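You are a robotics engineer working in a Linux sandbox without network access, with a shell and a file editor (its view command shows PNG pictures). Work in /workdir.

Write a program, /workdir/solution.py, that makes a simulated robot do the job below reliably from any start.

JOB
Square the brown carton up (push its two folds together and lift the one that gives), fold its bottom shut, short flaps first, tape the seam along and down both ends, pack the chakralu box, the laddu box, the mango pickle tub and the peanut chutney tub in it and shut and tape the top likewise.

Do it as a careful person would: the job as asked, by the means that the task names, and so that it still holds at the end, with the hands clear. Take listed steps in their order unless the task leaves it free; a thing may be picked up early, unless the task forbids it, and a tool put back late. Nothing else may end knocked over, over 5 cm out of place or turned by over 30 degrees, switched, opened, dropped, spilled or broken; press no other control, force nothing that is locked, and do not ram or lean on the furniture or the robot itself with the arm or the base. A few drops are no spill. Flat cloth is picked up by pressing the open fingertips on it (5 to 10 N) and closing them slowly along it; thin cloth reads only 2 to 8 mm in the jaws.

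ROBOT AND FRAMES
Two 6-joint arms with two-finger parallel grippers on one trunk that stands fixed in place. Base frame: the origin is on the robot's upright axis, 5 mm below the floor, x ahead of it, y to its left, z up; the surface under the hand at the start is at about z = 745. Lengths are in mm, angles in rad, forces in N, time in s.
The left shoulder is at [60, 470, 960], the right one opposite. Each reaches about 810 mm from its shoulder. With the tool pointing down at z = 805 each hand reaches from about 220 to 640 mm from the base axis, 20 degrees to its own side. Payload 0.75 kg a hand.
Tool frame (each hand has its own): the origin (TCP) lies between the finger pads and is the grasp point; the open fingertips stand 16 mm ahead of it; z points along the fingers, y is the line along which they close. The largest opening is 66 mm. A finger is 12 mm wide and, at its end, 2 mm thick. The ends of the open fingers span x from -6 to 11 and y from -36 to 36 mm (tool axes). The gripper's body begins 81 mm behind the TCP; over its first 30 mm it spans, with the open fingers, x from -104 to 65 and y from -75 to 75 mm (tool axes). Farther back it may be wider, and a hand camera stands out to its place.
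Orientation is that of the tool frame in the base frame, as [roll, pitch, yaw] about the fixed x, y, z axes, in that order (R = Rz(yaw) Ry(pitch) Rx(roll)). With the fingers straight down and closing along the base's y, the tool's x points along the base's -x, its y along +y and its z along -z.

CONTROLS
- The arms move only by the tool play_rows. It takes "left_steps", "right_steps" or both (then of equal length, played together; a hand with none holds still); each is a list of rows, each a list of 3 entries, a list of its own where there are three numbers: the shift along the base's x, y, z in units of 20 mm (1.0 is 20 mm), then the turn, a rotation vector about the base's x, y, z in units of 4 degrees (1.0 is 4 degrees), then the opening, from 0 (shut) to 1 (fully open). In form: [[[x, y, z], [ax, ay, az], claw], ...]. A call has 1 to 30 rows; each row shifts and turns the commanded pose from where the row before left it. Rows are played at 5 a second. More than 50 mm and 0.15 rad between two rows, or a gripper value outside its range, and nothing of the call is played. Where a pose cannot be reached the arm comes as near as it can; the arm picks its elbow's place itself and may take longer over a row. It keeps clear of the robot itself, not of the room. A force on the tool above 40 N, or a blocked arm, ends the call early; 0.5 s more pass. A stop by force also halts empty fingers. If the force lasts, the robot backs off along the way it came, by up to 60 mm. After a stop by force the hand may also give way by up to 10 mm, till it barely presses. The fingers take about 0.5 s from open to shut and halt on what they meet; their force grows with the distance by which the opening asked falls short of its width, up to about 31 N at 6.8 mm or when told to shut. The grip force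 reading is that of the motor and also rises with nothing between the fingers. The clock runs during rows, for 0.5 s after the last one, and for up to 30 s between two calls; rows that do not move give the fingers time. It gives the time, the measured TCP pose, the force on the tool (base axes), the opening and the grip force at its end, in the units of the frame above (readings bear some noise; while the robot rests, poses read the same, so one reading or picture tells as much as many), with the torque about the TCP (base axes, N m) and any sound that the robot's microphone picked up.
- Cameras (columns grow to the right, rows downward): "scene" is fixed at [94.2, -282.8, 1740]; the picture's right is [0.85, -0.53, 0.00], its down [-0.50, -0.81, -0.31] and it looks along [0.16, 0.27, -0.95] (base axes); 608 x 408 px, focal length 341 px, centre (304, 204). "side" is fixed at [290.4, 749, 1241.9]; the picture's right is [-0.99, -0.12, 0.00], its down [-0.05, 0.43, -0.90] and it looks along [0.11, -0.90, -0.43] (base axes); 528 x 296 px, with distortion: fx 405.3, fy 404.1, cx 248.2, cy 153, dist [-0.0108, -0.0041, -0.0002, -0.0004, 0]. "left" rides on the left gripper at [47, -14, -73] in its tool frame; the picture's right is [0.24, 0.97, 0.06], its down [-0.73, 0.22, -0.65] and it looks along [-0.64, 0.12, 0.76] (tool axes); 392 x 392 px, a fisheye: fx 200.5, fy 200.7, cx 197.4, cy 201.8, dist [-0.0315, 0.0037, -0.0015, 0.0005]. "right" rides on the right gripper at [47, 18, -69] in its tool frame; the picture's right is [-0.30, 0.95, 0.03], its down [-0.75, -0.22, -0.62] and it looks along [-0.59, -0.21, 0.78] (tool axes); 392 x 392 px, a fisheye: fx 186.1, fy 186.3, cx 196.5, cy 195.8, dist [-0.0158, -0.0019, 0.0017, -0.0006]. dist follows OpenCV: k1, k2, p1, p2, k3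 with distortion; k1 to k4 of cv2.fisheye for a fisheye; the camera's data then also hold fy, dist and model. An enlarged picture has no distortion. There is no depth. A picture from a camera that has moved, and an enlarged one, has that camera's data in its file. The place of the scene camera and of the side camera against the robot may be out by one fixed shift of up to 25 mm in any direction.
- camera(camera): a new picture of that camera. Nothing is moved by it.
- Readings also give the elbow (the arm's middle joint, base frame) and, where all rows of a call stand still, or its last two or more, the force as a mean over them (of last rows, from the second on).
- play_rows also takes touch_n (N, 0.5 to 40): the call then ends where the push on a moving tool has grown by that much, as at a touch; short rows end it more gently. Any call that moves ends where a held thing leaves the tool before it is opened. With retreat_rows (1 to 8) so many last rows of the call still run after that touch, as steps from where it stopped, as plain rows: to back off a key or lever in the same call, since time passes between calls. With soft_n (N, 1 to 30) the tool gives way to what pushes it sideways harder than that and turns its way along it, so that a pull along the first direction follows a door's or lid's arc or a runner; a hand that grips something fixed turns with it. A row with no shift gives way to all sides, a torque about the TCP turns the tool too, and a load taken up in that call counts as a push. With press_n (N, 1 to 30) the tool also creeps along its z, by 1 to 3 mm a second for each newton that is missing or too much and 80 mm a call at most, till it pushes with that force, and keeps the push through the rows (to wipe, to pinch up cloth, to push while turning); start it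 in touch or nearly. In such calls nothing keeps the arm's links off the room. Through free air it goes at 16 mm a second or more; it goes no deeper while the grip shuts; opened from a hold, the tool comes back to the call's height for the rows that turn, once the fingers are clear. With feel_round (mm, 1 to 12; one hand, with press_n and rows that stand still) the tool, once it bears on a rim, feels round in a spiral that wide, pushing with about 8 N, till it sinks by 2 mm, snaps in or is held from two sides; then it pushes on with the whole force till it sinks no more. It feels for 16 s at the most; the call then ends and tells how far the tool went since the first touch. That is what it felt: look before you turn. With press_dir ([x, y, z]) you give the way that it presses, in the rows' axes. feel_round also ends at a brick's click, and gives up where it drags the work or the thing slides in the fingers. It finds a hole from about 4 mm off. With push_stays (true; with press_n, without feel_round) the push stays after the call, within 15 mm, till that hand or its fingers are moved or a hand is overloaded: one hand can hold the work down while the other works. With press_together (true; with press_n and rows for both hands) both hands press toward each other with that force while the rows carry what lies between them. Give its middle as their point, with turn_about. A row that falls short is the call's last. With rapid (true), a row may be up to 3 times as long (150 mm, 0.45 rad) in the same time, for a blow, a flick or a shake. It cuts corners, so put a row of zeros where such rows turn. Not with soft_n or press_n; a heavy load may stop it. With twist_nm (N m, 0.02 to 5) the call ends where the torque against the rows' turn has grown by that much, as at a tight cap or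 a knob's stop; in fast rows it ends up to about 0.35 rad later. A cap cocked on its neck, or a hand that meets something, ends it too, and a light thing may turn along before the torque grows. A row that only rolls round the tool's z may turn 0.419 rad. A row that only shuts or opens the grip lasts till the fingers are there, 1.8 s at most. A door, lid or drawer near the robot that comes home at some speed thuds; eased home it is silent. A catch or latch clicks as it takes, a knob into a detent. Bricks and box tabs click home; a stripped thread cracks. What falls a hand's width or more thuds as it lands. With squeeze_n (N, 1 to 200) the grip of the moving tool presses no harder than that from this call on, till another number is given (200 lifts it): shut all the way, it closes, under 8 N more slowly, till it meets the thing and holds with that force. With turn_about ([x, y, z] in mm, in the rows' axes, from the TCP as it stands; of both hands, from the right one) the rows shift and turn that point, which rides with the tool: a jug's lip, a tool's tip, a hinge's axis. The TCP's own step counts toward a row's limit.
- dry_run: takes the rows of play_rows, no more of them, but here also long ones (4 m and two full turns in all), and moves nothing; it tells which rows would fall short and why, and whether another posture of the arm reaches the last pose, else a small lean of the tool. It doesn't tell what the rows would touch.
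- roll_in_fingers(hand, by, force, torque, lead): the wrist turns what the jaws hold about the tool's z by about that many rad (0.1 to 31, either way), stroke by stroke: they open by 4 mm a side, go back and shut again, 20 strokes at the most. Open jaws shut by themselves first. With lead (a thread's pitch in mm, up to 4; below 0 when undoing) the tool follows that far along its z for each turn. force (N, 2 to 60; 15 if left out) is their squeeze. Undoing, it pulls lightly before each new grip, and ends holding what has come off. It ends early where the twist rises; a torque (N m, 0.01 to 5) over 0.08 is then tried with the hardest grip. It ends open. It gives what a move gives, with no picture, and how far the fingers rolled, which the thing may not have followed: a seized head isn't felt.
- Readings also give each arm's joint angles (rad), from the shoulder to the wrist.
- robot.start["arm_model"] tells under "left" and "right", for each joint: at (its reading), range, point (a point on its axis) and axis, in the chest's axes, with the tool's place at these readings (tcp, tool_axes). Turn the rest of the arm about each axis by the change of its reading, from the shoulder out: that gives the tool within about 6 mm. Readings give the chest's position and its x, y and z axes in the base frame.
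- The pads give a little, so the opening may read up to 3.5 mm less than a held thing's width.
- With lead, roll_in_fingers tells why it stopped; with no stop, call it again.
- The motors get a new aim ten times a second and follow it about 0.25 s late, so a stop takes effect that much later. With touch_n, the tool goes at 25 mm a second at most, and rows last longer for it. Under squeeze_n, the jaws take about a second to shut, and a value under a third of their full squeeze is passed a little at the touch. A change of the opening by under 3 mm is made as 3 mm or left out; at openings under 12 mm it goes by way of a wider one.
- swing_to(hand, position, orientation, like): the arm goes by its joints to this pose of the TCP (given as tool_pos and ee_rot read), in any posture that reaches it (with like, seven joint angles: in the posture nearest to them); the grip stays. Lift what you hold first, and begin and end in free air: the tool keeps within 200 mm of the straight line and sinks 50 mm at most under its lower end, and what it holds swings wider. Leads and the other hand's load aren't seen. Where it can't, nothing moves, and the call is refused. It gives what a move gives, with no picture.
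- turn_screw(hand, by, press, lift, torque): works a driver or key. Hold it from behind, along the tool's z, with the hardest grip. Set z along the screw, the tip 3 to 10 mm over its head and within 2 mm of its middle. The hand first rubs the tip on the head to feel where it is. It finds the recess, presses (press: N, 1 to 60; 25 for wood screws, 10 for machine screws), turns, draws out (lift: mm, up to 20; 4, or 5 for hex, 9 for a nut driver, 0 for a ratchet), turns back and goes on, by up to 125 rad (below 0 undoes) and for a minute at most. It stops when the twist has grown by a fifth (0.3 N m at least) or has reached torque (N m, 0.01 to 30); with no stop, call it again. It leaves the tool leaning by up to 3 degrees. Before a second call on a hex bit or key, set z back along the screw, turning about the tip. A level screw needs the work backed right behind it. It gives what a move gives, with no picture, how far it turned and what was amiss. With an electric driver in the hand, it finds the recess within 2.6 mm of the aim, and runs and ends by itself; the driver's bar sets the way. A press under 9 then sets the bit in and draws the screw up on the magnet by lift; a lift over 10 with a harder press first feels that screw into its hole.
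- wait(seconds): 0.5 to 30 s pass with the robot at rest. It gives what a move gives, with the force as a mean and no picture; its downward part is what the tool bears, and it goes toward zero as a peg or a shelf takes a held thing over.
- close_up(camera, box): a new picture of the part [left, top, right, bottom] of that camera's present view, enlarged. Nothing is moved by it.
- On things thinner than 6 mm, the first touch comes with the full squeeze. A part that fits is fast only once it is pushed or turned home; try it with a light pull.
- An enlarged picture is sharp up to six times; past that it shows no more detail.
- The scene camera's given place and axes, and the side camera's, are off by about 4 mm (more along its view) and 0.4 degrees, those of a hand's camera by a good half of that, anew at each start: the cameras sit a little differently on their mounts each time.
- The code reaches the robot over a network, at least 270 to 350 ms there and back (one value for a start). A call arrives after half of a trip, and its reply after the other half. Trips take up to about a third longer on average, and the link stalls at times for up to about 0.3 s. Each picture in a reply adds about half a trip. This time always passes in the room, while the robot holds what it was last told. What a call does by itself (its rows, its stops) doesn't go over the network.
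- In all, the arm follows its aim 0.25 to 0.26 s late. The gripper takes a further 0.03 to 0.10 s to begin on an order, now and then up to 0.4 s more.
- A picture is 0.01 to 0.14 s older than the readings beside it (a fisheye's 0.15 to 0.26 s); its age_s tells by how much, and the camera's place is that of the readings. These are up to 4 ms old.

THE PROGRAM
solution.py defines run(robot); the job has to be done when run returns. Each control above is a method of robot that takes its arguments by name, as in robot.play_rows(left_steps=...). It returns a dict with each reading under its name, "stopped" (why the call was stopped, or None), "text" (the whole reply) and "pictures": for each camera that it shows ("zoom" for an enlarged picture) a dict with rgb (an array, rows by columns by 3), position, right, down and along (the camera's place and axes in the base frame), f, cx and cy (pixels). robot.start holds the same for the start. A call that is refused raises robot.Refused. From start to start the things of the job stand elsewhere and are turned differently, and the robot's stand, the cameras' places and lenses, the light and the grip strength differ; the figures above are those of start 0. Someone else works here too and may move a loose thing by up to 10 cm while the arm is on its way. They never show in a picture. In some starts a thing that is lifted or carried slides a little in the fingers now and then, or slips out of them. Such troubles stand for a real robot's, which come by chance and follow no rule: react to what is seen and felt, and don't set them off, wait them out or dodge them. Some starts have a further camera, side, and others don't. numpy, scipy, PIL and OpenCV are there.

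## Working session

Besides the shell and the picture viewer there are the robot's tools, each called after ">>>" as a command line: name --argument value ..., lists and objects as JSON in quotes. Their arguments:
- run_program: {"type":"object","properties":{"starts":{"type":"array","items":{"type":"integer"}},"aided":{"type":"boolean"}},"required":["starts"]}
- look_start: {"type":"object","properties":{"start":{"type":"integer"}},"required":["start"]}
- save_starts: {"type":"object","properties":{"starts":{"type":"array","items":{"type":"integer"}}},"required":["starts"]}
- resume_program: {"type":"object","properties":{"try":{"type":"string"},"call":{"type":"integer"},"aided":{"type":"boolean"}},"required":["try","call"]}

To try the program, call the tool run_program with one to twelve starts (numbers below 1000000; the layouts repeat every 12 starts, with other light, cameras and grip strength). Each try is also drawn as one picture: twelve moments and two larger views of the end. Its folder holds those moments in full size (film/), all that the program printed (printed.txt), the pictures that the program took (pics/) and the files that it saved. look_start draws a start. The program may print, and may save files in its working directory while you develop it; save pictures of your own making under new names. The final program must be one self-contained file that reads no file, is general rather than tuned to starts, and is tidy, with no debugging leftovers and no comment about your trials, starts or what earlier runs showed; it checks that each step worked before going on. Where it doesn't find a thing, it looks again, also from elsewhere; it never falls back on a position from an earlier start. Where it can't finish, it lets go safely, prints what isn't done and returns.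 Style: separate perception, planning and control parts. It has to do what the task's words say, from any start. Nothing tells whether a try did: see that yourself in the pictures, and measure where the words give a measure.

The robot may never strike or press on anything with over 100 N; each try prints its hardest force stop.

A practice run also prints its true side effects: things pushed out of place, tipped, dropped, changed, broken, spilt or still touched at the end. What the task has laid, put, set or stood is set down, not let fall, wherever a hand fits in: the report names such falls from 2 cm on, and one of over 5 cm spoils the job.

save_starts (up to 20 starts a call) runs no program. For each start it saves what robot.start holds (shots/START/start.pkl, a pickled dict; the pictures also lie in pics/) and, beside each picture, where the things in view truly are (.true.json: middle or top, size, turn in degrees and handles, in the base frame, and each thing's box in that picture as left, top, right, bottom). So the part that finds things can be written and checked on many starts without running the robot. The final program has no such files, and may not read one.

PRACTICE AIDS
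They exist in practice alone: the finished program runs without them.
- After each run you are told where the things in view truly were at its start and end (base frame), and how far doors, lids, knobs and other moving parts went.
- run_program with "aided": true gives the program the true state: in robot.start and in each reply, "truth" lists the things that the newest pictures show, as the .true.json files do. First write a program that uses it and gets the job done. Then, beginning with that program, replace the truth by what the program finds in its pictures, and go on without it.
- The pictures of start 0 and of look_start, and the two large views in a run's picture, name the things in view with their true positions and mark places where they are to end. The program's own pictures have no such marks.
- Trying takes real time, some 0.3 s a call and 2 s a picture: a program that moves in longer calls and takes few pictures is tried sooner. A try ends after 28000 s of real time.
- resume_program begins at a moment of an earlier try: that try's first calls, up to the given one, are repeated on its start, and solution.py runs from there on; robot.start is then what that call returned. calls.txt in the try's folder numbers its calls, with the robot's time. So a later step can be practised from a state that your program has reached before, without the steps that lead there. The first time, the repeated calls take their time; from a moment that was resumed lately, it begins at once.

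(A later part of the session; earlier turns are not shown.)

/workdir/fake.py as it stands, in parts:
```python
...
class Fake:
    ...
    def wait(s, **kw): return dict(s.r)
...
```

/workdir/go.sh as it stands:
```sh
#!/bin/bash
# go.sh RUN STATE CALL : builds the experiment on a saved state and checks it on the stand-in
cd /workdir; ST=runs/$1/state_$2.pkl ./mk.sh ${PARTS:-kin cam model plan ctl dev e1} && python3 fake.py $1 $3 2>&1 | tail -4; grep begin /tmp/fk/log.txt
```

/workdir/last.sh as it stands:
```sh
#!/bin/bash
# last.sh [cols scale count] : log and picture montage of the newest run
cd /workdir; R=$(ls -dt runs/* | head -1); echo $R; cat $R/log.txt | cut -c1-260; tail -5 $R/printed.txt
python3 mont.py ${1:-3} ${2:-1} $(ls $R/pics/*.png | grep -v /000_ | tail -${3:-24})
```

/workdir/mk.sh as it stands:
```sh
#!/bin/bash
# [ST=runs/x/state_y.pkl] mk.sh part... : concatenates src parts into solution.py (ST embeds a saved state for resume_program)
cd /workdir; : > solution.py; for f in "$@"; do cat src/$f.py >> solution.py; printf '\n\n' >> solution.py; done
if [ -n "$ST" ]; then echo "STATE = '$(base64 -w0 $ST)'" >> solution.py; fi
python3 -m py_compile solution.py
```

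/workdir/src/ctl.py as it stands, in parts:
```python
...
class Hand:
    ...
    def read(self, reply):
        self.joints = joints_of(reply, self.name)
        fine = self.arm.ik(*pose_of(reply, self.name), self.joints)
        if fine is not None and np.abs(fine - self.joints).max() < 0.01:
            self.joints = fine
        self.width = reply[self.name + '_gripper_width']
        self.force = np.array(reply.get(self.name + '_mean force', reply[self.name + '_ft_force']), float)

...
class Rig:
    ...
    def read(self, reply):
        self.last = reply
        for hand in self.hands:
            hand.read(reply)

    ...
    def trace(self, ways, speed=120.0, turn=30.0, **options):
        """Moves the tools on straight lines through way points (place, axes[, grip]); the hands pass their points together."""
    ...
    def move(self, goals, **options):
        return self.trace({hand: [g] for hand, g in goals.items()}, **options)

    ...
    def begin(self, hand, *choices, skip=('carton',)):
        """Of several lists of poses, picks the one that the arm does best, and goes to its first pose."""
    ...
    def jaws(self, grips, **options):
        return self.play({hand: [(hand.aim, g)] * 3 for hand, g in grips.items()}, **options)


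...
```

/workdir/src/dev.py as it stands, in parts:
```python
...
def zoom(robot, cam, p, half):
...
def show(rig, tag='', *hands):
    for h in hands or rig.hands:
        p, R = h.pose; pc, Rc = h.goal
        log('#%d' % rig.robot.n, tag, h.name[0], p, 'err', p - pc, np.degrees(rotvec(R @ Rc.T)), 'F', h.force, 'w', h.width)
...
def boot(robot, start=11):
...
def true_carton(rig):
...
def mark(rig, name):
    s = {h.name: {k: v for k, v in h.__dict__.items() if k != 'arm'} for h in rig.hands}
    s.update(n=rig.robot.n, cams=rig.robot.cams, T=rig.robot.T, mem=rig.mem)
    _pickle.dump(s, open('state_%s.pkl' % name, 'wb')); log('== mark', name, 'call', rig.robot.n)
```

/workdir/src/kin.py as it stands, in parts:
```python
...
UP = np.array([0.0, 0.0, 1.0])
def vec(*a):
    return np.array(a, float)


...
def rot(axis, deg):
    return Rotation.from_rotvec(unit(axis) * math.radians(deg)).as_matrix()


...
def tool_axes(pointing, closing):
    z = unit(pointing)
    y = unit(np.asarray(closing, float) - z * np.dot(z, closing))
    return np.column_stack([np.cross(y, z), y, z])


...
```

```bash
cd /workdir && cat src/e_sq.py src/e_t1.py src/e_short.py; cat fake.py; cat runs/028_start11/log.txt | cut -c1-240; sed -n '/^def run/,$p' runs/009_start11/solution.py; cat tl.py
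```

```text
def run(robot):
    robot, rig = boot(robot); L, Rt = rig.hands
    F = rot(UP, -79.4); o = vec(446, 51, 741.8); u, v = F[:, 0], F[:, 1]
    dz = {-1: 0.35, 1: 2.96}
    def tip(pu, pz, side, lean=30):
        d = -side * u * math.sin(math.radians(lean)) - UP * math.cos(math.radians(lean))
        R = tool_axes(d, -u)
        return o + u * pu - 15 * v + UP * (pz + dz[side]) - d * 16, R, 0.0
    def where(tag):
        log(tag, *[x for h, s in ((L, -1), (Rt, 1)) for x in (F.T @ (h.pose[0] + 16 * h.pose[1][:, 2] - o) - UP * dz[s], h.force)])
    def look(tag):
        where(tag); zoom(robot, 'side', o + u * 50 + 70 * UP, 170); cshow(robot)
    rig.move({L: tip(-128, 80, -1), Rt: tip(274, 80, 1)})
    zl, zr = 2, 7.5
    rig.move({L: tip(-128, zl, -1), Rt: tip(274, zr, 1)}, speed=60)
    rig.arrive({L: tip(-116, zl, -1), Rt: tip(265, zr, 1)}, speed=20, within=0.5); where('level')
    rig.move({L: tip(-108, zl, -1), Rt: tip(255, zr, 1)}, speed=20); where('touch')
    rig.move({L: tip(-95, zl, -1), Rt: tip(232, zr + 12, 1)}, speed=20); where('squeezed')
    def arc(t, down=0):
        s = np.interp(t, [5, 20, 50, 80], [28, 16, 6, 0]); a = math.radians(t)
        return tip(shift(t) + 110 + 150 * math.cos(a) + 1.5 - s, 150 * math.sin(a) + 3 - down, 1)
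    shift = lambda t: np.interp(t, [30, 80], [0, 60])
    def stop(t):
        return tip(shift(t) - 111 + np.interp(t, [5, 20, 50, 80], [16, 8, 2, 0]), zl, -1, np.interp(t, [30, 80], [30, 37]))
    ts = np.arange(10, 86, 5)
    rig.trace({Rt: [arc(a) for a in ts], L: [stop(a) for a in ts]}, speed=40); look('arc 85')
    rig.move({Rt: arc(85, 18)}, speed=40); where('pressed')
    rig.trace({L: [tip(-90, 30, -1), tip(-220, 120, -1)]}); look('left off')
    mark(rig, 'sq')
    rig.trace({Rt: [arc(a, np.interp(a, [95, 115], [18, 6])) for a in range(90, 126, 5)]}, speed=40); look('125')
    rig.trace({Rt: [arc(a, -6) for a in (125, 120, 115, 110, 105, 100)] + [arc(100, -30)]}, speed=30); look('off')
    rig.wait(10); look('later')
    mark(rig, 'open')
def run(robot):
    robot, rig = boot(robot); L, Rt = rig.hands
    def look(cam='side'):
        zoom(robot, cam, vec(440, -20, 880), 190); return true_carton(rig)
    c, F = look('scene')
    def hold(c, F, side, gap):
        R = tool_axes(-side * F[:, 0], F @ vec(0, 1, -1))
        if R[:, 0] @ F[:, 1] > 0: R = R @ rot(UP, 180)
        return c + F @ vec(side * (113.6 + 16 + gap), 40, 12), R, 1.0
    S = {L: -1, Rt: 1}
    c1 = vec(425, -70, rig.table + 126.5); F1 = rot(UP, -67)
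    Fm = rot(F[:, 0], -90) @ F
    way = [(c + UP * 25, F)] + [(c * vec(1, 1, 0) + UP * (rig.table + 20 + 79 * math.cos(math.radians(a)) + 126.5 * math.sin(math.radians(a))), rot(F[:, 0], -a) @ F) for a in range(10, 91, 10)]
    w = rotvec(F1 @ Fm.T); cm = way[-1][0]
    way += [(cm + (c1 + UP * 20 - cm) * t, from_rotvec(w * t) @ Fm) for t in (0.2, 0.4, 0.6, 0.8, 1)] + [(c1, F1)]
    rig.jaws({L: 1, Rt: 1})
    for h in S:
        rig.begin(h, [hold(c, F, S[h], 25)] + [hold(a, b, S[h], -8) for a, b in way] + [hold(c1, F1, S[h], 20)])
    rig.move({h: hold(c, F, S[h], 4) for h in S}, speed=40); show(rig, 'near')
    rig.move({h: hold(c, F, S[h], -8) for h in S}, speed=30); show(rig, 'held'); look()
    rig.trace({h: [hold(a, b, S[h], -8) for a, b in way[:5]] for h in S}, speed=80); look()
    rig.trace({h: [hold(a, b, S[h], -8) for a, b in way[5:]] for h in S}, speed=80); show(rig, 'set'); look()
    rig.move({h: hold(c1, F1, S[h], 20) for h in S}, speed=40); look('scene')
    mark(rig, 'stand')
def run(robot):
    robot, rig = boot(robot); L, Rt = rig.hands
    def look(cam='side'):
        zoom(robot, cam, vec(425, -70, 920), 170); return true_carton(rig)
    c, F = look('scene'); F = rot(UP, math.degrees(math.atan2(F[1, 0], F[0, 0])))
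    S = {L: -1, Rt: 1}
    def short(side, a, gap=0, flip=1, r=36):
        t = math.radians(a); lean = math.radians(np.interp(a, [0, 135], [45, 20]))
        g = 1.8 + 2 + gap
        tip = vec(side * (111.8 - r * math.sin(t) + g * math.cos(t)), 0, 46.5 + r * math.cos(t) + g * math.sin(t))
        R = tool_axes(F @ vec(-side * math.sin(lean), 0, -math.cos(lean)), flip * F[:, 0])
        return c + F @ tip - R @ vec(2.5, 0, 16), R, 0.0
    rig.jaws({L: 0, Rt: 0}); fl = {}
    for h in S:
        ch = [[short(S[h], 0, 15, f)] + [short(S[h], a, 0, f) for a in range(0, 136, 15)] for f in (1, -1)]
        fl[h] = 1 if rig.begin(h, *ch) is ch[0] else -1
    rig.trace({h: [short(S[h], a, 0, fl[h]) for a in range(0, 91, 15)] for h in S}, speed=40); show(rig); look()
    rig.move({h: short(S[h], 40, 5, fl[h]) for h in S}, speed=30); look()
    rig.trace({h: [short(S[h], a, -4 * (a > 100), fl[h]) for a in range(60, 136, 15)] for h in S}, speed=40); show(rig); look()
    rig.trace({h: [short(S[h], a, 0, fl[h]) for a in (120, 105, 90, 60)] + [short(S[h], 60, 25, fl[h])] for h in S}, speed=30); look('scene')
    mark(rig, 'short')
# kinematics-only stand-in for the robot: python3 fake.py RUN CALL  (catches reach errors and typos before a real try)
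import sys, os, pickle, numpy as np
from tl import calls
run, call = sys.argv[1], int(sys.argv[2])
C = [c for c in calls('runs/' + run) if c[0] <= call]
last = [c[3] for c in C if 'left_tool_pos' in c[3]][-1]
truth = {}
for c in C:
    for t in c[3].get('truth') or []: truth[t['name']] = t
os.makedirs('/tmp/fk', exist_ok=True); os.chdir('/tmp/fk')
G = {}; exec(compile(open('/workdir/solution.py').read(), 'solution.py', 'exec'), G)
Rot = G['Rotation']
class Fake:
    class Refused(Exception): pass
    def __init__(s):
        s.r = dict(last, stopped=None, text='', truth=list(truth.values())); s.start = dict(s.r)
        s.start['pictures'] = {k: dict(p, rgb=np.zeros((400, 600, 3), np.uint8)) for k, p in last.get('pictures', {}).items()}
        s.h = {h: G['Hand'](h, s.r) for h in G['HANDS']}
        s.told = {h: s.h[h].told for h in s.h}
        if G.get('STATE'):
            import base64; st = pickle.loads(base64.b64decode(G['STATE'])); s.told = {h: st[h]['told'] for h in s.h}
    def put(s, h, near=None):
        H = s.h[h]; q = H.arm.ik(*s.told[h], G['joints_of'](s.r, h) if near is None else near)
        if q is None or H.arm.margin(q) < 0: print('OUT OF REACH', h, s.told[h][0]); return
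        q = q + H.SAG_PER_NM * H.arm.gravity(q); p, R = H.arm.fk(q)
        s.r.update({h + '_tool_pos': p, h + '_ee_rot': Rot.from_matrix(R).as_euler('xyz'), h + '_joint angles': np.insert(q, 2, 0)})
    def play_rows(s, **kw):
        for h in s.h:
            for d, w, g in kw.get(h + '_steps', []):
                p, R = s.told[h]; s.told[h] = p + np.array(d) * 20, Rot.from_rotvec(np.radians(w) * 4).as_matrix() @ R
                s.put(h); s.r[h + '_gripper_width'] = 66 * g
        return dict(s.r)
    def swing_to(s, hand, position, orientation, like):
        s.told[hand] = np.array(position), Rot.from_euler('xyz', orientation).as_matrix(); s.put(hand, np.delete(like, 2)); return dict(s.r)
    def wait(s, **kw): return dict(s.r)
    def camera(s, camera, **kw):
        p = dict(rgb=np.zeros((400, 400, 3), np.uint8), position=[0, 0, 2000], right=[1, 0, 0], down=[0, -1, 0], along=[0, 0, -1], f=300, cx=200, cy=200)
        return dict(text='', pictures={camera: p, 'zoom': p}, truth=s.r['truth'])
    close_up = camera
G['run'](Fake()); print('fake ok')
    carton [428.5 -76.4 868.1] az -65.9 up [-0.0, 0.0, 1.0] skew 88.5 [[0, 82, 0, 81], [0, 0, 0, 0]] n 11 res 0.7
begin left gap 11 [ 32.5  28.7  78.   57.   48.7 -70.6]
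begin right gap 20 [  49.2   28.6   65.    -2.5   81.2 -154.6]
#77 spread r [400.7 -89.8 933.1] err [ 0.5 -0.7  4.4] [ 0.2 -0.1 -0.2] F [2.2 2.4 5.5] w 59.2
    carton [428.7 -77.  868.1] az -65.6 up [0.0, 0.0, 1.0] skew 88.6 [[0, 82, 0, 80], [0, 0, 1, 0]] n 11 res 0.7
#79 flat r [401.2 -89.6 921.6] err [ 1.1 -0.5  7.9] [ 0.7 -0.5 -0.2] F [1.2 0.1 6.9] w 56.6
    carton [429.  -77.  868.1] az -65.7 up [0.0, -0.0, 1.0] skew 88.6 [[0, 93, 0, 92], [0, 0, 1, 0]] n 11 res 0.6
#81  l [422.7  22.1 978.9] err [ 8.2  4.7 13.6] [-0.8 -1.1  0.8] F [12.8 -4.5  2.3] w 0.0
#81  r [399.3 -90.9 915. ] err [-0.9 -1.8  1.2] [-0.1  0.1  0.4] F [-6.  -8.4  1.2] w 57.0
    carton [427.  -77.3 868.1] az -64.6 up [0.0, 0.0, 1.0] skew 88.8 [[0, 95, 43, 94], [2, 0, 1, 0]] n 11 res 0.8
#83  l [406.1   9.  935.6] err [ 1.4 -4.  15.6] [-1.6 -0.7  0.1] F [ 4.1 -1.5  9.5] w 0.0
#83  r [399.2 -90.8 915. ] err [-1.  -1.7  1.2] [-0.1  0.1  0.2] F [-5.9 -7.   1.8] w 57.0
    carton [426.9 -77.3 868.1] az -64.6 up [0.0, 0.0, 1.0] skew 88.8 [[0, 95, 91, 94], [2, 0, 1, 0]] n 11 res 0.8
    carton [426.9 -77.3 868.1] az -64.7 up [-0.0, 0.0, 1.0] skew 88.9 [[0, 90, 90, 90], [2, 0, 1, 0]] n 11 res 0.6
begin right gap 12 [ 59.7  -0.4 117.2 -12.5  14.   36.4]
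#90  l [403.5  10.8 923.1] err [-1.2 -2.1  3.2] [-0.7  0.2  0.1] F [2.6 0.  2.3] w 0.0
#90  r [384.  -32.7 929.6] err [ 0.7 -0.3  6.1] [ 0.4 -0.5  0.1] F [-0.1 -1.5  7.3] w 0.0
    carton [481.8 -19.9 868.1] az -61.1 up [0.0, -0.0, 1.0] skew 88.6 [[0, 88, 53, 100], [-1, 0, 1, 0]] n 11 res 0.8
== mark long call 91
#94  l [422.2  21.1 932.2] err [17.4  8.1 20.3] [-1.  -2.8  1.3] F [ 4.3  8.6 13.7] w 61.4
#94  r [379.  -35.3 988.1] err [-4.3 -2.8 -7.3] [-1.   1.   0.3] F [ -8.4  -7.6 -10.1] w 0.0
    carton [484.5  -2.2 868.9] az -51.0 up [0.01, -0.0, 1.0] skew 87.4 [[-10, 89, 33, 93], [-1, 0, 5, 0]] n 11 res 0.8
== mark held call 95
def run(robot):
    robot, rig = boot(robot); L, Rt = rig.hands
    t = robot.T['red tape gun']; g = np.array(t['centre']); G = rot(UP, t['yaw'])
    gl = vec(-66, -17.5, -6); grasp = g + G @ gl
    R = G @ DOWN
    rig.move({Rt: (grasp + vec(0, 0, 70), R, 0.7), L: (vec(300, 420, 1080), DOWN)}); show(rig, 'above')
    rig.settle(Rt); show(rig, 'settled', Rt)
    rig.move({Rt: (grasp, R, 0.7)}, speed=60); show(rig, 'down', Rt)
    rig.jaws({Rt: 0}); show(rig, 'shut', Rt)
    robot.camera(camera='right')
    nl = vec(141.5, -61, -29); nose = g + G @ nl
    Rt.load = DOWN.T @ (vec(20, 0, -3) - gl), 2.0
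    way = []
    for a in range(5, 76, 5):
        Gk = G @ rot((0, 1, 0), 20 * math.sin(math.radians(a))) @ rot((1, 0, 0), a)
        way.append((nose + Gk @ (gl - nl), Gk @ DOWN))
    for k in range(3):
        rig.trace({Rt: way[5 * k:5 * k + 5]}, speed=60, turn=20); show(rig, 'roll', Rt); tshow(robot, 'red tape gun')
    Gk = G @ rot((0, 1, 0), 20) @ rot((1, 0, 0), 90)
    Rt.load = Rt.load[0], 3.5
    rig.move({Rt: (nose + Gk @ (gl - nl) + 60 * UP, Gk @ DOWN)}, speed=60, turn=20); show(rig, 'lifted', Rt); tshow(robot, 'red tape gun')
    log(np.degrees(Rt.joints + Rt.offset - Rt.aim), np.degrees(Rt.aim))
    robot.camera(camera='right'); robot.camera(camera='side')
    mark(rig, 'up')


import sys, json, pickle, glob, os
for _f in ('kin','cam'): exec(open(f'/workdir/src/{_f}.py').read())
from PIL import Image
np.set_printoptions(precision=1,suppress=True,linewidth=200)
def loadpic(f):
    d=json.load(open(f[:-4]+'.json')); d['rgb']=np.array(Image.open(f).convert('RGB')); return View(d)
def calls(run):
    out=[]
    with open(run+'/calls.pkl','rb') as f:
        while True:
            try: out.append(pickle.load(f))
            except EOFError: break
    return out
def ortho(v,o,ex,ey,xr,yr,s=4,grid=10):
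    xs=np.arange(xr[0],xr[1],1/s); ys=np.arange(yr[1],yr[0],-1/s)
    P=o+xs[None,:,None]*ex+ys[:,None,None]*ey
    uv=v.project(P).astype(np.float32)-0.5
    im=cv2.remap(v.rgb,uv[...,0],uv[...,1],cv2.INTER_CUBIC)
    im=np.clip(im*1.6,0,255).astype(np.uint8)
    if grid:
        for x in range(int(np.ceil(xr[0]/grid))*grid,xr[1],grid):
            for y in range(int(np.ceil(yr[0]/grid))*grid,yr[1],grid):
                cv2.circle(im,(int((x-xr[0])*s),int((yr[1]-y)*s)),2 if x%50==0 and y%50==0 else 0,(0,255,255),-1)
            if x%50==0: cv2.putText(im,str(x),(int((x-xr[0])*s),12),0,0.4,(255,255,0))
        for y in range(int(np.ceil(yr[0]/50))*50,yr[1],50): cv2.putText(im,str(y),(0,int((yr[1]-y)*s)),0,0.4,(255,255,0))
    return im
def save(im,f='v/m.png'): Image.fromarray(im).save('/workdir/'+f)
def lastrun(k=1): return sorted(glob.glob('/workdir/runs/*'),key=lambda p:int(os.path.basename(p).split('_')[0]))[-k]
def truths(i):
    T={}
    for f in glob.glob(f'/workdir/shots/{i}/pics/*.true.json'):
        for t in json.load(open(f))['things']: T[t['name'].replace('brown carton ','')]=t
    return T
```

View /workdir/start0/pics/000_scene.png

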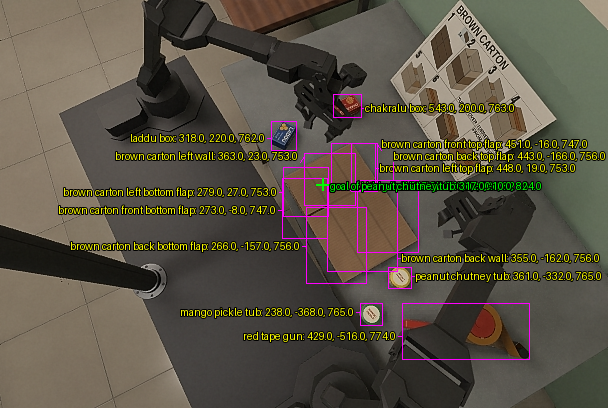

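```bash
cd /workdir && for r in 002_start1 003_start11 004_start11 009_start11 010_start11 011_start11 012_start11; do echo $r $(ls runs/$r/pics | grep png); done; python3 - <<'E'
import json,glob
T={}
for f in glob.glob('/workdir/shots/11/pics/*.true.json'):
    for t in json.load(open(f))['things']: T[t['name']]=t
for k,t in T.items(): print({a:b for a,b in t.items() if a!='box'})
E
```

```text
002_start1 000_left.png 000_right.png 000_scene.png 000_side.png 001_zoom.png 002_zoom.png 003_zoom.png 004_zoom.png 005_zoom.png 008_right.png
003_start11 000_left.png 000_right.png 000_scene.png 000_side.png 002_right.png 003_zoom.png 007_right.png 008_zoom.png 010_right.png 011_zoom.png 014_right.png 015_zoom.png 017_right.png 018_zoom.png 021_right.png 022_zoom.png 024_right.png 026_zoom.png 028_right.png 029_zoom.png 032_side.png 033_scene.png 034_zoom.png 036_zoom.png 039_zoom.png 042_zoom.png
004_start11 000_left.png 000_right.png 000_scene.png 000_side.png 002_right.png 005_right.png 008_right.png 011_right.png 012_zoom.png 017_right.png 018_side.png 019_scene.png 020_zoom.png 021_zoom.png
009_start11 000_left.png 000_right.png 000_scene.png 000_side.png 005_right.png 012_right.png 013_side.png
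010_start11 014_side.png 018_zoom.png 021_zoom.png 023_zoom.png 025_zoom.png 028_zoom.png 030_zoom.png 031_zoom.png
011_start11 015_side.png 021_zoom.png 025_zoom.png 028_zoom.png 030_zoom.png
012_start11 000_left.png 000_right.png 000_scene.png 000_side.png 006_zoom.png 009_zoom.png 011_zoom.png 014_zoom.png 016_zoom.png 019_zoom.png
{'name': 'brown carton', 'centre': [446.0, 51.0, 744.0], 'size': [220.0, 101.0, 4.0], 'yaw': -79.0, 'tilt': 0, 'foot_top_z': [742.0, 745.0]}
{'name': 'chakralu box', 'centre': [569.0, 262.0, 762.0], 'size': [88.0, 57.0, 39.0], 'yaw': -157.0, 'tilt': 0, 'foot_top_z': [742.0, 781.0]}
{'name': 'brown carton inside', 'top': [402.0, 43.0, 820.0], 'size': [208.0, 138.0], 'yaw': -79.0}
{'name': 'laddu box', 'centre': [435.0, 315.0, 760.0], 'size': [83.0, 54.0, 37.0], 'yaw': -155.0, 'tilt': 0, 'foot_top_z': [742.0, 779.0]}
{'name': 'mango pickle tub', 'centre': [531.0, -264.0, 761.0], 'size': [55.0, 55.0, 39.0], 'yaw': -56.0, 'tilt': 0, 'foot_top_z': [742.0, 781.0]}
{'name': 'peanut chutney tub', 'centre': [350.0, -313.0, 761.0], 'size': [55.0, 55.0, 39.0], 'yaw': -83.0, 'tilt': 0, 'foot_top_z': [742.0, 781.0]}
{'name': 'brown carton back bottom flap', 'centre': [386.0, -113.0, 753.0], 'handles': [[363.0, -153.0, 753.0]], 'moves': 'turns', 'axis': [0.18, -0.98, 0.0], 'pivot': [424.0, -106.0, 753.0], 'now': 0.0, 'shut_open': [90.0, 0.0]}
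{'name': 'brown carton back wall', 'centre': [474.0, -96.0, 753.0], 'moves': 'turns', 'axis': [-0.98, -0.18, 0.0], 'pivot': [494.0, -205.0, 751.0], 'now': 178.0, 'shut_open': [90.0, 0.0]}
{'name': 'brown carton left bottom flap', 'centre': [356.0, 70.0, 750.0], 'handles': [[331.0, 41.0, 751.0]], 'moves': 'turns', 'axis': [0.18, -0.98, 0.03], 'pivot': [394.0, 77.0, 750.0], 'now': 0.0, 'shut_open': [90.0, 0.0]}
{'name': 'brown carton front bottom flap', 'centre': [359.0, 35.0, 744.0], 'handles': [[323.0, 64.0, 744.0]], 'moves': 'turns', 'axis': [-0.18, 0.98, 0.0], 'pivot': [396.0, 42.0, 744.0], 'now': 0.0, 'shut_open': [90.0, 0.0]}
{'name': 'brown carton left wall', 'centre': [440.0, 85.0, 750.0], 'moves': 'turns', 'axis': [-0.98, -0.18, 0.0], 'pivot': [453.0, 12.0, 751.0], 'now': 2.0, 'shut_open': [90.0, 0.0]}
{'name': 'brown carton back top flap', 'centre': [561.0, -80.0, 753.0], 'handles': [[590.0, -75.0, 753.0]], 'moves': 'turns', 'axis': [-0.18, 0.98, 0.0], 'pivot': [523.0, -87.0, 753.0], 'now': 0.0, 'shut_open': [90.0, 0.0]}
{'name': 'brown carton left top flap', 'centre': [523.0, 101.0, 750.0], 'handles': [[552.0, 107.0, 750.0]], 'moves': 'turns', 'axis': [-0.18, 0.98, -0.03], 'pivot': [486.0, 94.0, 750.0], 'now': 0.0, 'shut_open': [90.0, 0.0]}
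{'name': 'brown carton front top flap', 'centre': [533.0, 67.0, 744.0], 'handles': [[563.0, 73.0, 744.0]], 'moves': 'turns', 'axis': [0.18, -0.98, 0.0], 'pivot': [496.0, 60.0, 744.0], 'now': 0.0, 'shut_open': [90.0, 0.0]}
{'name': 'red tape gun', 'centre': [482.0, -432.0, 771.0], 'size': [307.0, 125.0, 58.0], 'yaw': -3.0, 'tilt': 0, 'foot_top_z': [742.0, 800.0], 'handles': [[387.0, -445.0, 771.0]]}
```

```bash
cd /workdir && python3 mont.py 3 1 runs/002_start1/pics/00[1-5]_zoom.png runs/004_start11/pics/012_zoom.png && cp v/m.png v/a.png && python3 mont.py 4 1 runs/010_start11/pics/0{18,21,23,25,28,30,31}_zoom.png runs/011_start11/pics/0{21,25,28,30}_zoom.png; cat mont.py
```

```text
import sys, numpy as np
from PIL import Image
def mont(files, out, cols=2, scale=1.0):
    ims=[Image.open(f).convert('RGB') for f in files]
    ims=[im.resize((int(im.width*scale),int(im.height*scale)),Image.LANCZOS) for im in ims]
    w=max(i.width for i in ims); h=max(i.height for i in ims)
    rows=(len(ims)+cols-1)//cols
    M=Image.new('RGB',(w*min(cols,len(ims)),h*rows))
    for k,im in enumerate(ims): M.paste(im,((k%cols)*w,(k//cols)*h))
    M.save(out)
if __name__=='__main__':
    mont(sys.argv[3:], 'v/m.png', int(sys.argv[1]), float(sys.argv[2]))
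```

View /workdir/v/a.png

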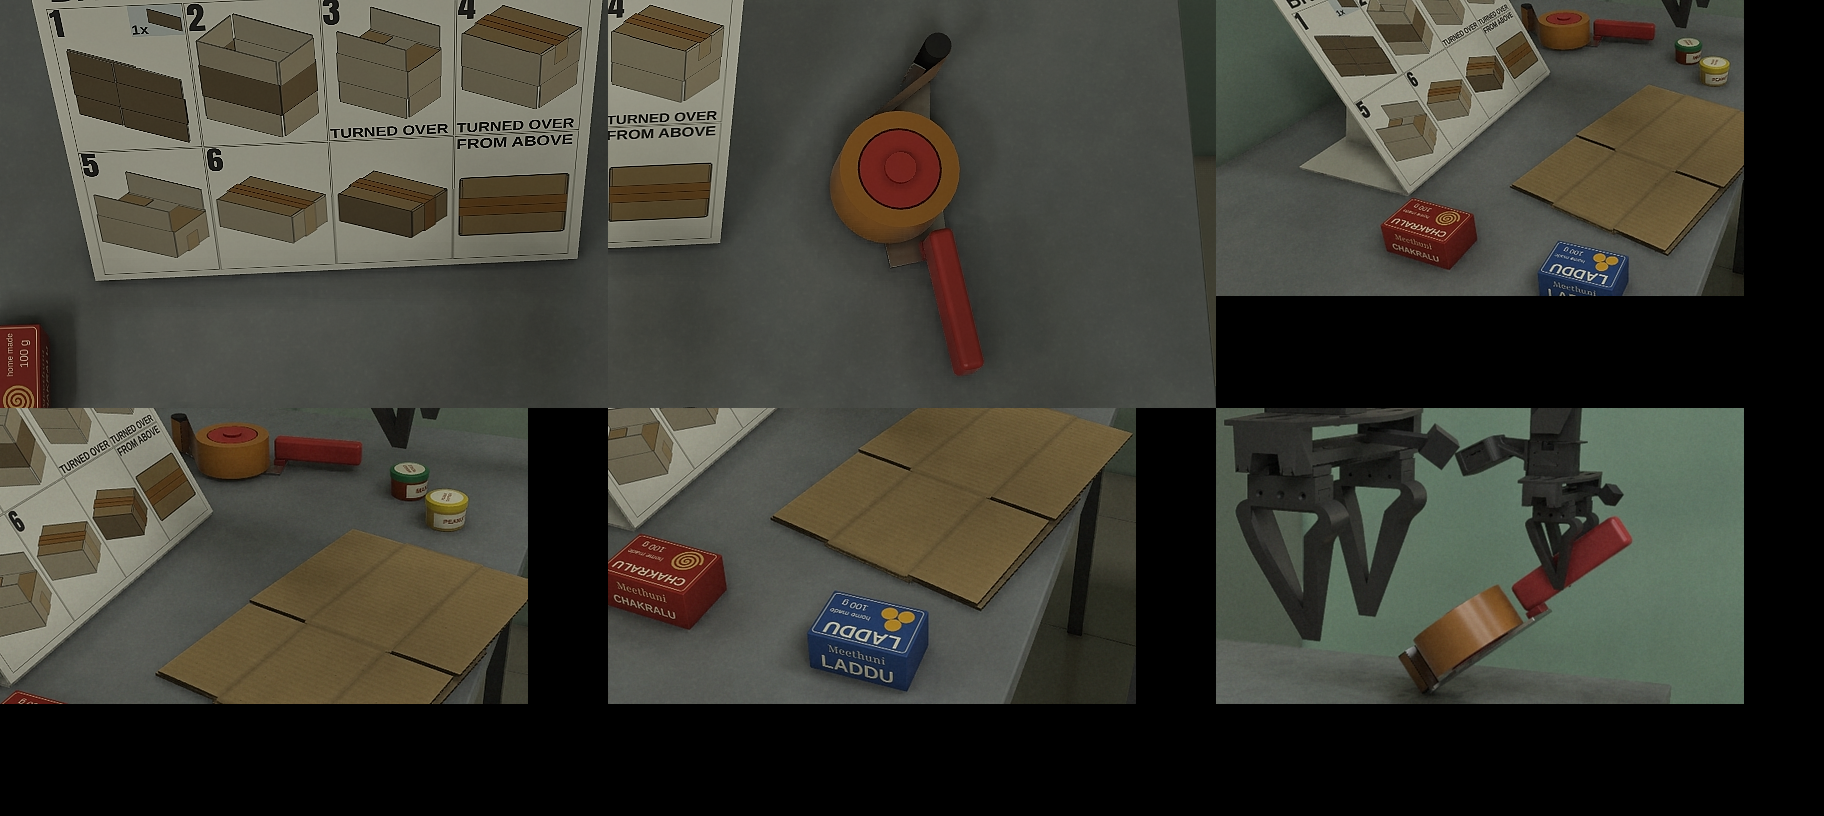

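View /workdir/v/m.png

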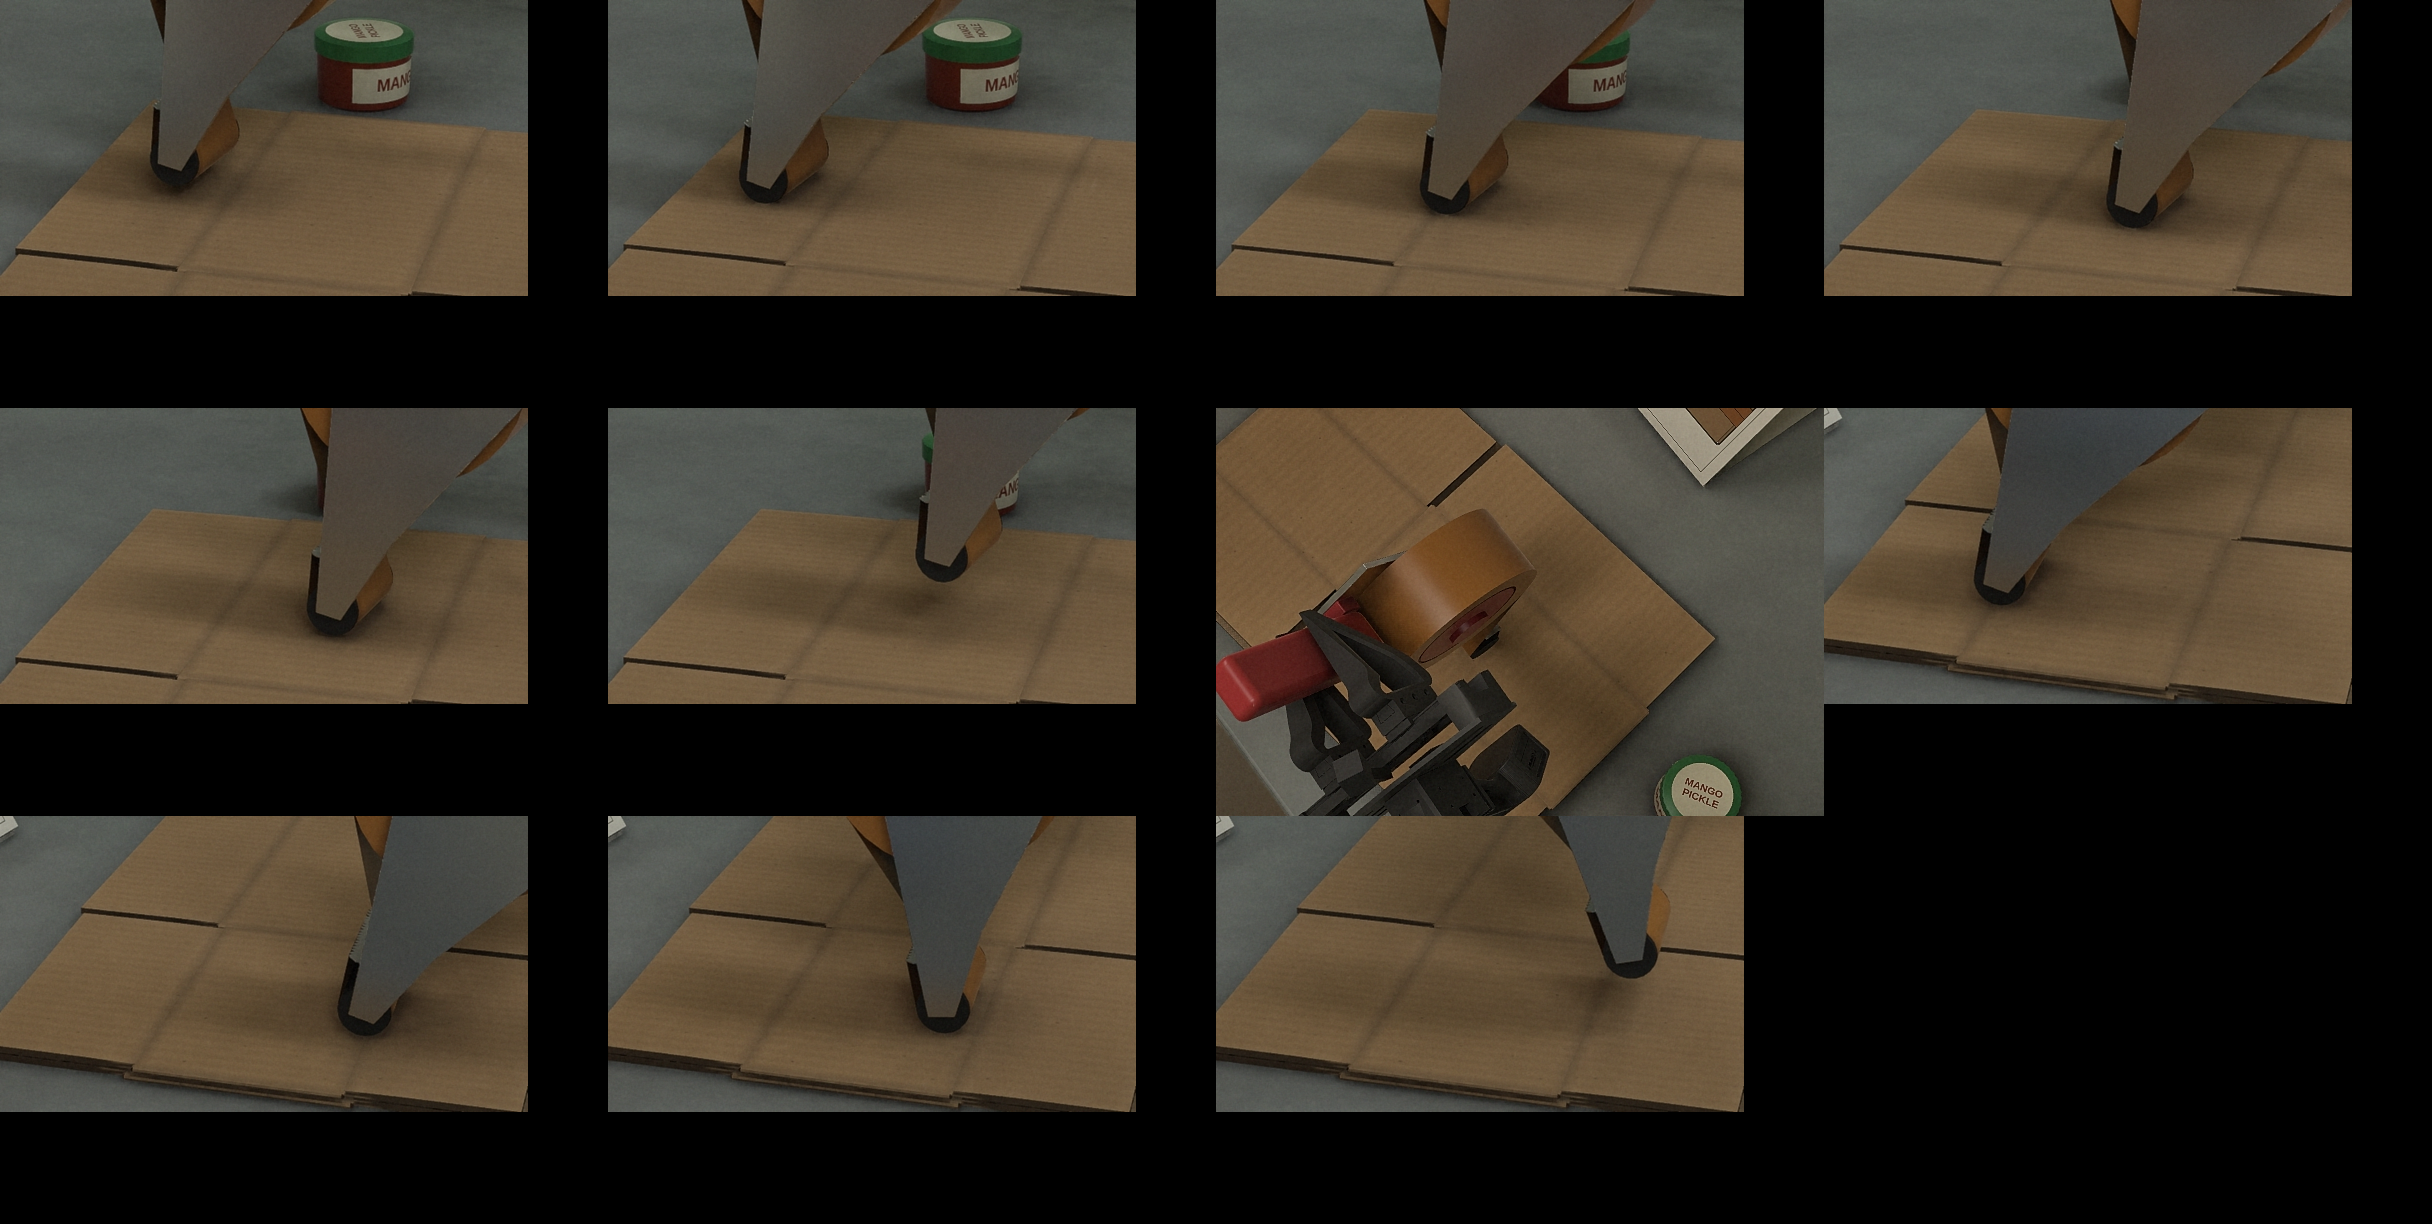

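```bash
cd /workdir && cat > src/e1.py <<'E'
def run(robot):
    robot, rig = boot(robot); L, Rt = rig.hands
    def look(cam='side'):
        zoom(robot, cam, vec(425, -70, 920), 170); return true_carton(rig)
    c, F = look('scene'); F = rot(UP, math.degrees(math.atan2(F[1, 0], F[0, 0])))
    def long(h, a, gap=0, flip=1, r=62):
        t = math.radians(a); g = 1.8 + 3 + gap; s = 1 if h is L else -1
        tip = vec(-80 if h is L else -40, s * (76.8 - r * math.sin(t) + g * math.cos(t)), 50.5 + r * math.cos(t) + g * math.sin(t))
        if h is L: R = tool_axes(F @ vec(0.8, np.interp(a, [0, 60], [-0.25, 0]), -0.6), F[:, 1])
        else: R = tool_axes(F @ vec(-0.4, 0.65, -0.65), flip * F[:, 0])
        if R[2, 0] > 0: R = R @ rot(UP, 180)
        return c + F @ tip - R @ vec(2.5, 0, 16), R, 0.0
    def wedge(z, grip):
        R = tool_axes(F @ vec(0, 0.1, -1), F[:, 0])
        if R[:, 0] @ F[:, 1] < 0: R = R @ rot(UP, 180)
        return c + F @ vec(0, -27, z) - R @ vec(2.5, 0, 16), R, grip
    rig.begin(L, [long(L, 0, 15)] + [long(L, a) for a in range(0, 91, 15)])
    rig.jaws({Rt: 0.55})
    rig.begin(Rt, [wedge(90, 0.55), wedge(30, 0.55)])
    rig.move({Rt: wedge(45, 0.55)}, speed=50); rig.jaws({Rt: 0.8}); rig.jaws({Rt: 1.0})
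    rig.move({Rt: wedge(30, 1.0)}, speed=30)
    rig.trace({L: [long(L, a) for a in range(0, 61, 10)]}, speed=40)
    rig.trace({L: [long(L, 70), long(L, 80, r=55), long(L, 90, r=45), long(L, 90, -15, r=45), long(L, 90, -40, r=45)]}, speed=40); show(rig); look('scene')
    rig.jaws({Rt: 0.4}); rig.move({Rt: wedge(140, 0)})
    rig.begin(Rt, [long(Rt, 0, 15)] + [long(Rt, a) for a in range(0, 91, 15)])
    look('scene'); mark(rig, 'far')
    rig.trace({Rt: [long(Rt, a) for a in range(0, 31, 10)]}, speed=40); show(rig); look('scene')
    rig.trace({Rt: [long(Rt, a) for a in range(40, 61, 10)]}, speed=40); show(rig); look('scene')
    rig.trace({Rt: [long(Rt, a) for a in range(70, 91, 10)] + [long(Rt, 90, -15)]}, speed=40); show(rig); look('scene')
    rig.wait(15)
    mark(rig, 'long')
    rig.trace({h: [long(h, a, r=50) for a in (90, 75, 60, 45)] + [long(h, 45, 20, r=50)] for h in (L, Rt)}, speed=30); look('scene')
    mark(rig, 'free')
E
./go.sh 026_start11 short 68
```

```text
fake ok
begin left gap 11 [ 32.5  28.7  78.   57.   48.7 -70.6]
begin right gap 20 [  49.2   28.6   65.    -2.5   81.2 -154.6]
begin right gap 15 [ 55.9  -2.8 120.1  -0.7  13.2  22.5]
```

>>> resume_program --try "026_start11" --call 68 --aided true

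```text
start 11: the program ran to its end; ended at 269 s after 27 calls; force stops 0; side effects: none; picture: runs/029_start11/film.png
truly, at the start (base frame, mm): brown carton middle [446.0, 51.0, 744.0], turned -79.0 degrees; chakralu box middle [569.0, 262.0, 762.0], turned -157.0 degrees; brown carton inside top [402.0, 43.0, 820.0], turned -79.0 degrees; laddu box middle [435.0, 315.0, 760.0], turned -155.0 degrees; mango pickle tub middle [531.0, -264.0, 761.0], turned -56.0 degrees; peanut chutney tub middle [350.0, -313.0, 761.0], turned -83.0 degrees; brown carton back bottom flap middle [386.0, -113.0, 753.0], turned to 0.0 degrees (shut 90.0, open 0.0); brown carton back wall middle [474.0, -96.0, 753.0], turned to 178.0 degrees (shut 90.0, open 0.0); brown carton left bottom flap middle [356.0, 70.0, 750.0], turned to 0.0 degrees (shut 90.0, open 0.0); brown carton front bottom flap middle [359.0, 35.0, 744.0], turned to 0.0 degrees (shut 90.0, open 0.0); brown carton left wall middle [440.0, 85.0, 750.0], turned to 2.0 degrees (shut 90.0, open 0.0); brown carton back top flap middle [561.0, -80.0, 753.0], turned to 0.0 degrees (shut 90.0, open 0.0); brown carton left top flap middle [523.0, 101.0, 750.0], turned to 0.0 degrees (shut 90.0, open 0.0); brown carton front top flap middle [533.0, 67.0, 744.0], turned to 0.0 degrees (shut 90.0, open 0.0); red tape gun middle [482.0, -432.0, 771.0], turned -3.0 degrees
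truly, at the end (base frame, mm): brown carton middle [415.0, -115.0, 868.0], turned -50.0 degrees; chakralu box middle [569.0, 262.0, 762.0], turned -157.0 degrees; brown carton inside top [474.0, -66.0, 913.0], turned -50.0 degrees; laddu box middle [435.0, 315.0, 760.0], turned -155.0 degrees; mango pickle tub middle [534.0, -264.0, 761.0], turned -56.0 degrees; peanut chutney tub middle [350.0, -313.0, 761.0], turned -83.0 degrees; brown carton left bottom flap middle [427.0, -11.0, 917.0], turned to 87.3 degrees (shut 90.0, open 0.0); brown carton front bottom flap middle [433.0, -100.0, 949.0], turned to 37.7 degrees (shut 90.0, open 0.0); brown carton back bottom flap middle [512.0, -39.0, 941.0], turned to 53.2 degrees (shut 90.0, open 0.0); brown carton left wall middle [403.0, 19.0, 868.0], turned to 88.6 degrees (shut 90.0, open 0.0); brown carton back wall middle [535.0, -19.0, 868.0], turned to 91.4 degrees (shut 90.0, open 0.0); brown carton right bottom flap middle [523.0, -123.0, 916.0], turned to 88.1 degrees (shut 90.0, open 0.0); brown carton left top flap middle [404.0, 18.0, 783.0], turned to 1.3 degrees (shut 90.0, open 0.0); brown carton front top flap middle [415.0, -115.0, 779.0], turned to 1.6 degrees (shut 90.0, open 0.0); brown carton back top flap middle [530.0, -23.0, 779.0], turned to 8.5 degrees (shut 90.0, open 0.0); brown carton right wall middle [546.0, -153.0, 868.0], turned to 88.6 degrees (shut 90.0, open 0.0)
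truly, parts that move: brown carton back bottom flap turns from 90 (shut) to 0 (open) degrees: 0 at the start, 0 to 90.6 on the way, 53.2 at the end; brown carton back wall turns from 90 (shut) to 0 (open) degrees: 178 at the start, 91.2 to 178 on the way, 91.4 at the end; brown carton left bottom flap turns from 90 (shut) to 0 (open) degrees: 0 at the start, 0 to 94.6 on the way, 87.3 at the end; brown carton front bottom flap turns from 90 (shut) to 0 (open) degrees: 0 at the start, 0 to 65.5 on the way, 37.7 at the end; brown carton left wall turns from 90 (shut) to 0 (open) degrees: 2 at the start, 2 to 88.8 on the way, 88.6 at the end; brown carton back top flap turns from 90 (shut) to 0 (open) degrees: 0 at the start, 0 to 18.8 on the way, 8.5 at the end; brown carton left top flap turns from 90 (shut) to 0 (open) degrees: 0 at the start, 0 to 2.7 on the way, 1.3 at the end; brown carton front top flap turns from 90 (shut) to 0 (open) degrees: 0 at the start, -2.5 to 1.6 on the way, 1.6 at the end
```

```bash
cd /workdir && ./last.sh 3 0.7 6
```

```text
runs/029_start11
    carton [428.5 -76.4 868.1] az -65.9 up [-0.0, 0.0, 1.0] skew 88.5 [[0, 82, 0, 81], [0, 0, 0, 0]] n 11 res 0.7
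begin left gap 11 [ 32.5  28.7  78.   57.   48.7 -70.6]
begin right gap 20 [  49.2   28.6   65.    -2.5   81.2 -154.6]
#80  l [427.2  13.9 935.2] err [ 6.9 -6.  40.3] [-3.5 -2.2  0.5] F [ 0.6 -1.5 20.8] w 0.0
#80  r [399.  -89.8 915.2] err [-1.2 -0.7  1.4] [-0.1 -0.1  0.2] F [-3.2 -3.9  2.3] w 57.4
    carton [426.7 -76.4 868.1] az -64.8 up [-0.0, 0.0, 1.0] skew 88.7 [[0, 95, 91, 95], [1, 0, 1, 0]] n 11 res 0.8
begin right gap 13 [ 55.9  -2.8 120.1  -0.7  13.2  22.5]
    carton [426.5 -76.4 868. ] az -64.9 up [-0.0, -0.0, 1.0] skew 88.8 [[0, 91, 90, 91], [1, 0, 1, 0]] n 11 res 0.8
== mark far call 86
#87  l [427.3  13.5 932.8] err [ 7.  -6.4 37.9] [-3.5 -1.8  0.4] F [ 0.9 -0.8 19.2] w 0.0
#87  r [360.7 -69.6 990. ] err [-0.6  0.1  3.2] [ 0.1 -0.1  0.2] F [-9.5 -9.  -1. ] w 0.0
    carton [450.8 -65.1 866.1] az -64.8 up [0.0, -0.03, 1.0] skew 88.8 [[5, 91, 90, 91], [-2, 0, 19, 0]] n 11 res 0.7
#89  l [427.3  13.6 932.7] err [ 7.  -6.4 37.8] [-3.5 -1.8  0.5] F [ 0.7 -0.3 20.6] w 0.0
#89  r [379.7 -58.4 970. ] err [-4.   1.3  4.2] [ 0.  -0.2  0.3] F [-13.4 -11.9   3.7] w 0.0
    carton [481.7 -61.1 866.2] az -50.7 up [0.0, -0.03, 1.0] skew 88.8 [[17, 92, 90, 91], [-1, 0, 19, 3]] n 11 res 0.7
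#91  l [427.5  13.7 932.7] err [ 7.2 -6.3 37.8] [-3.5 -1.8  0.5] F [ 2.1 -0.4 19.6] w 0.0
#91  r [394.7 -48.  950.9] err [ 1.3  7.3 30.4] [ 2.6 -2.4  0.1] F [-0.3  0.3 14.5] w 0.0
    carton [482.1 -61.1 866.1] az -50.4 up [0.0, -0.03, 1.0] skew 88.7 [[61, 92, 90, 91], [-1, 0, 19, 3]] n 11 res 0.7
== mark long call 93
    carton [474.8 -67.2 867.9] az -50.2 up [-0.0, -0.0, 1.0] skew 88.6 [[38, 88, 53, 87], [2, 0, 8, 1]] n 11 res 0.8
== mark free call 95
```

View /workdir/v/m.png

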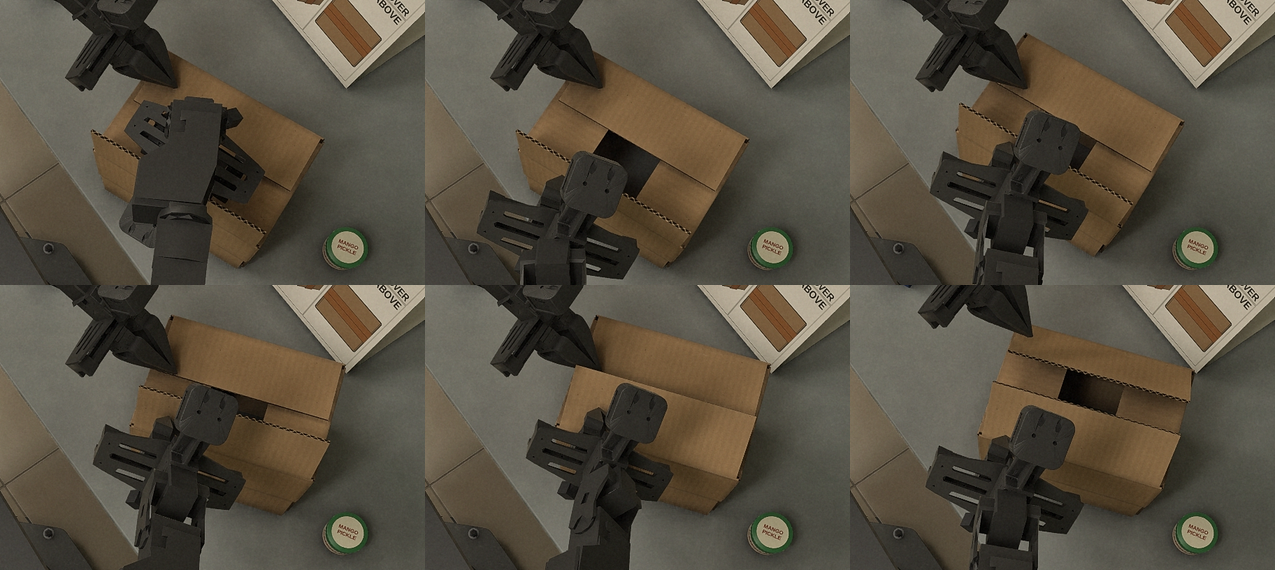

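```bash
cd /workdir && cp src/e1.py src/e_long.py && python3 - <<'E'
s=open('src/e1.py').read()
i=s.index("    rig.begin(L, [long")
s=s[:i]+'''    rig.move({Rt: long(Rt, 0, 4)}, speed=20); show(rig, '', Rt); look()
    for a in range(0, 41, 5):
        rig.move({Rt: long(Rt, a)}, speed=4); show(rig, a, Rt); look()
'''
open('src/e1.py','w').write(s)
E
./go.sh 029_start11 far 86
```

```text
fake ok
```

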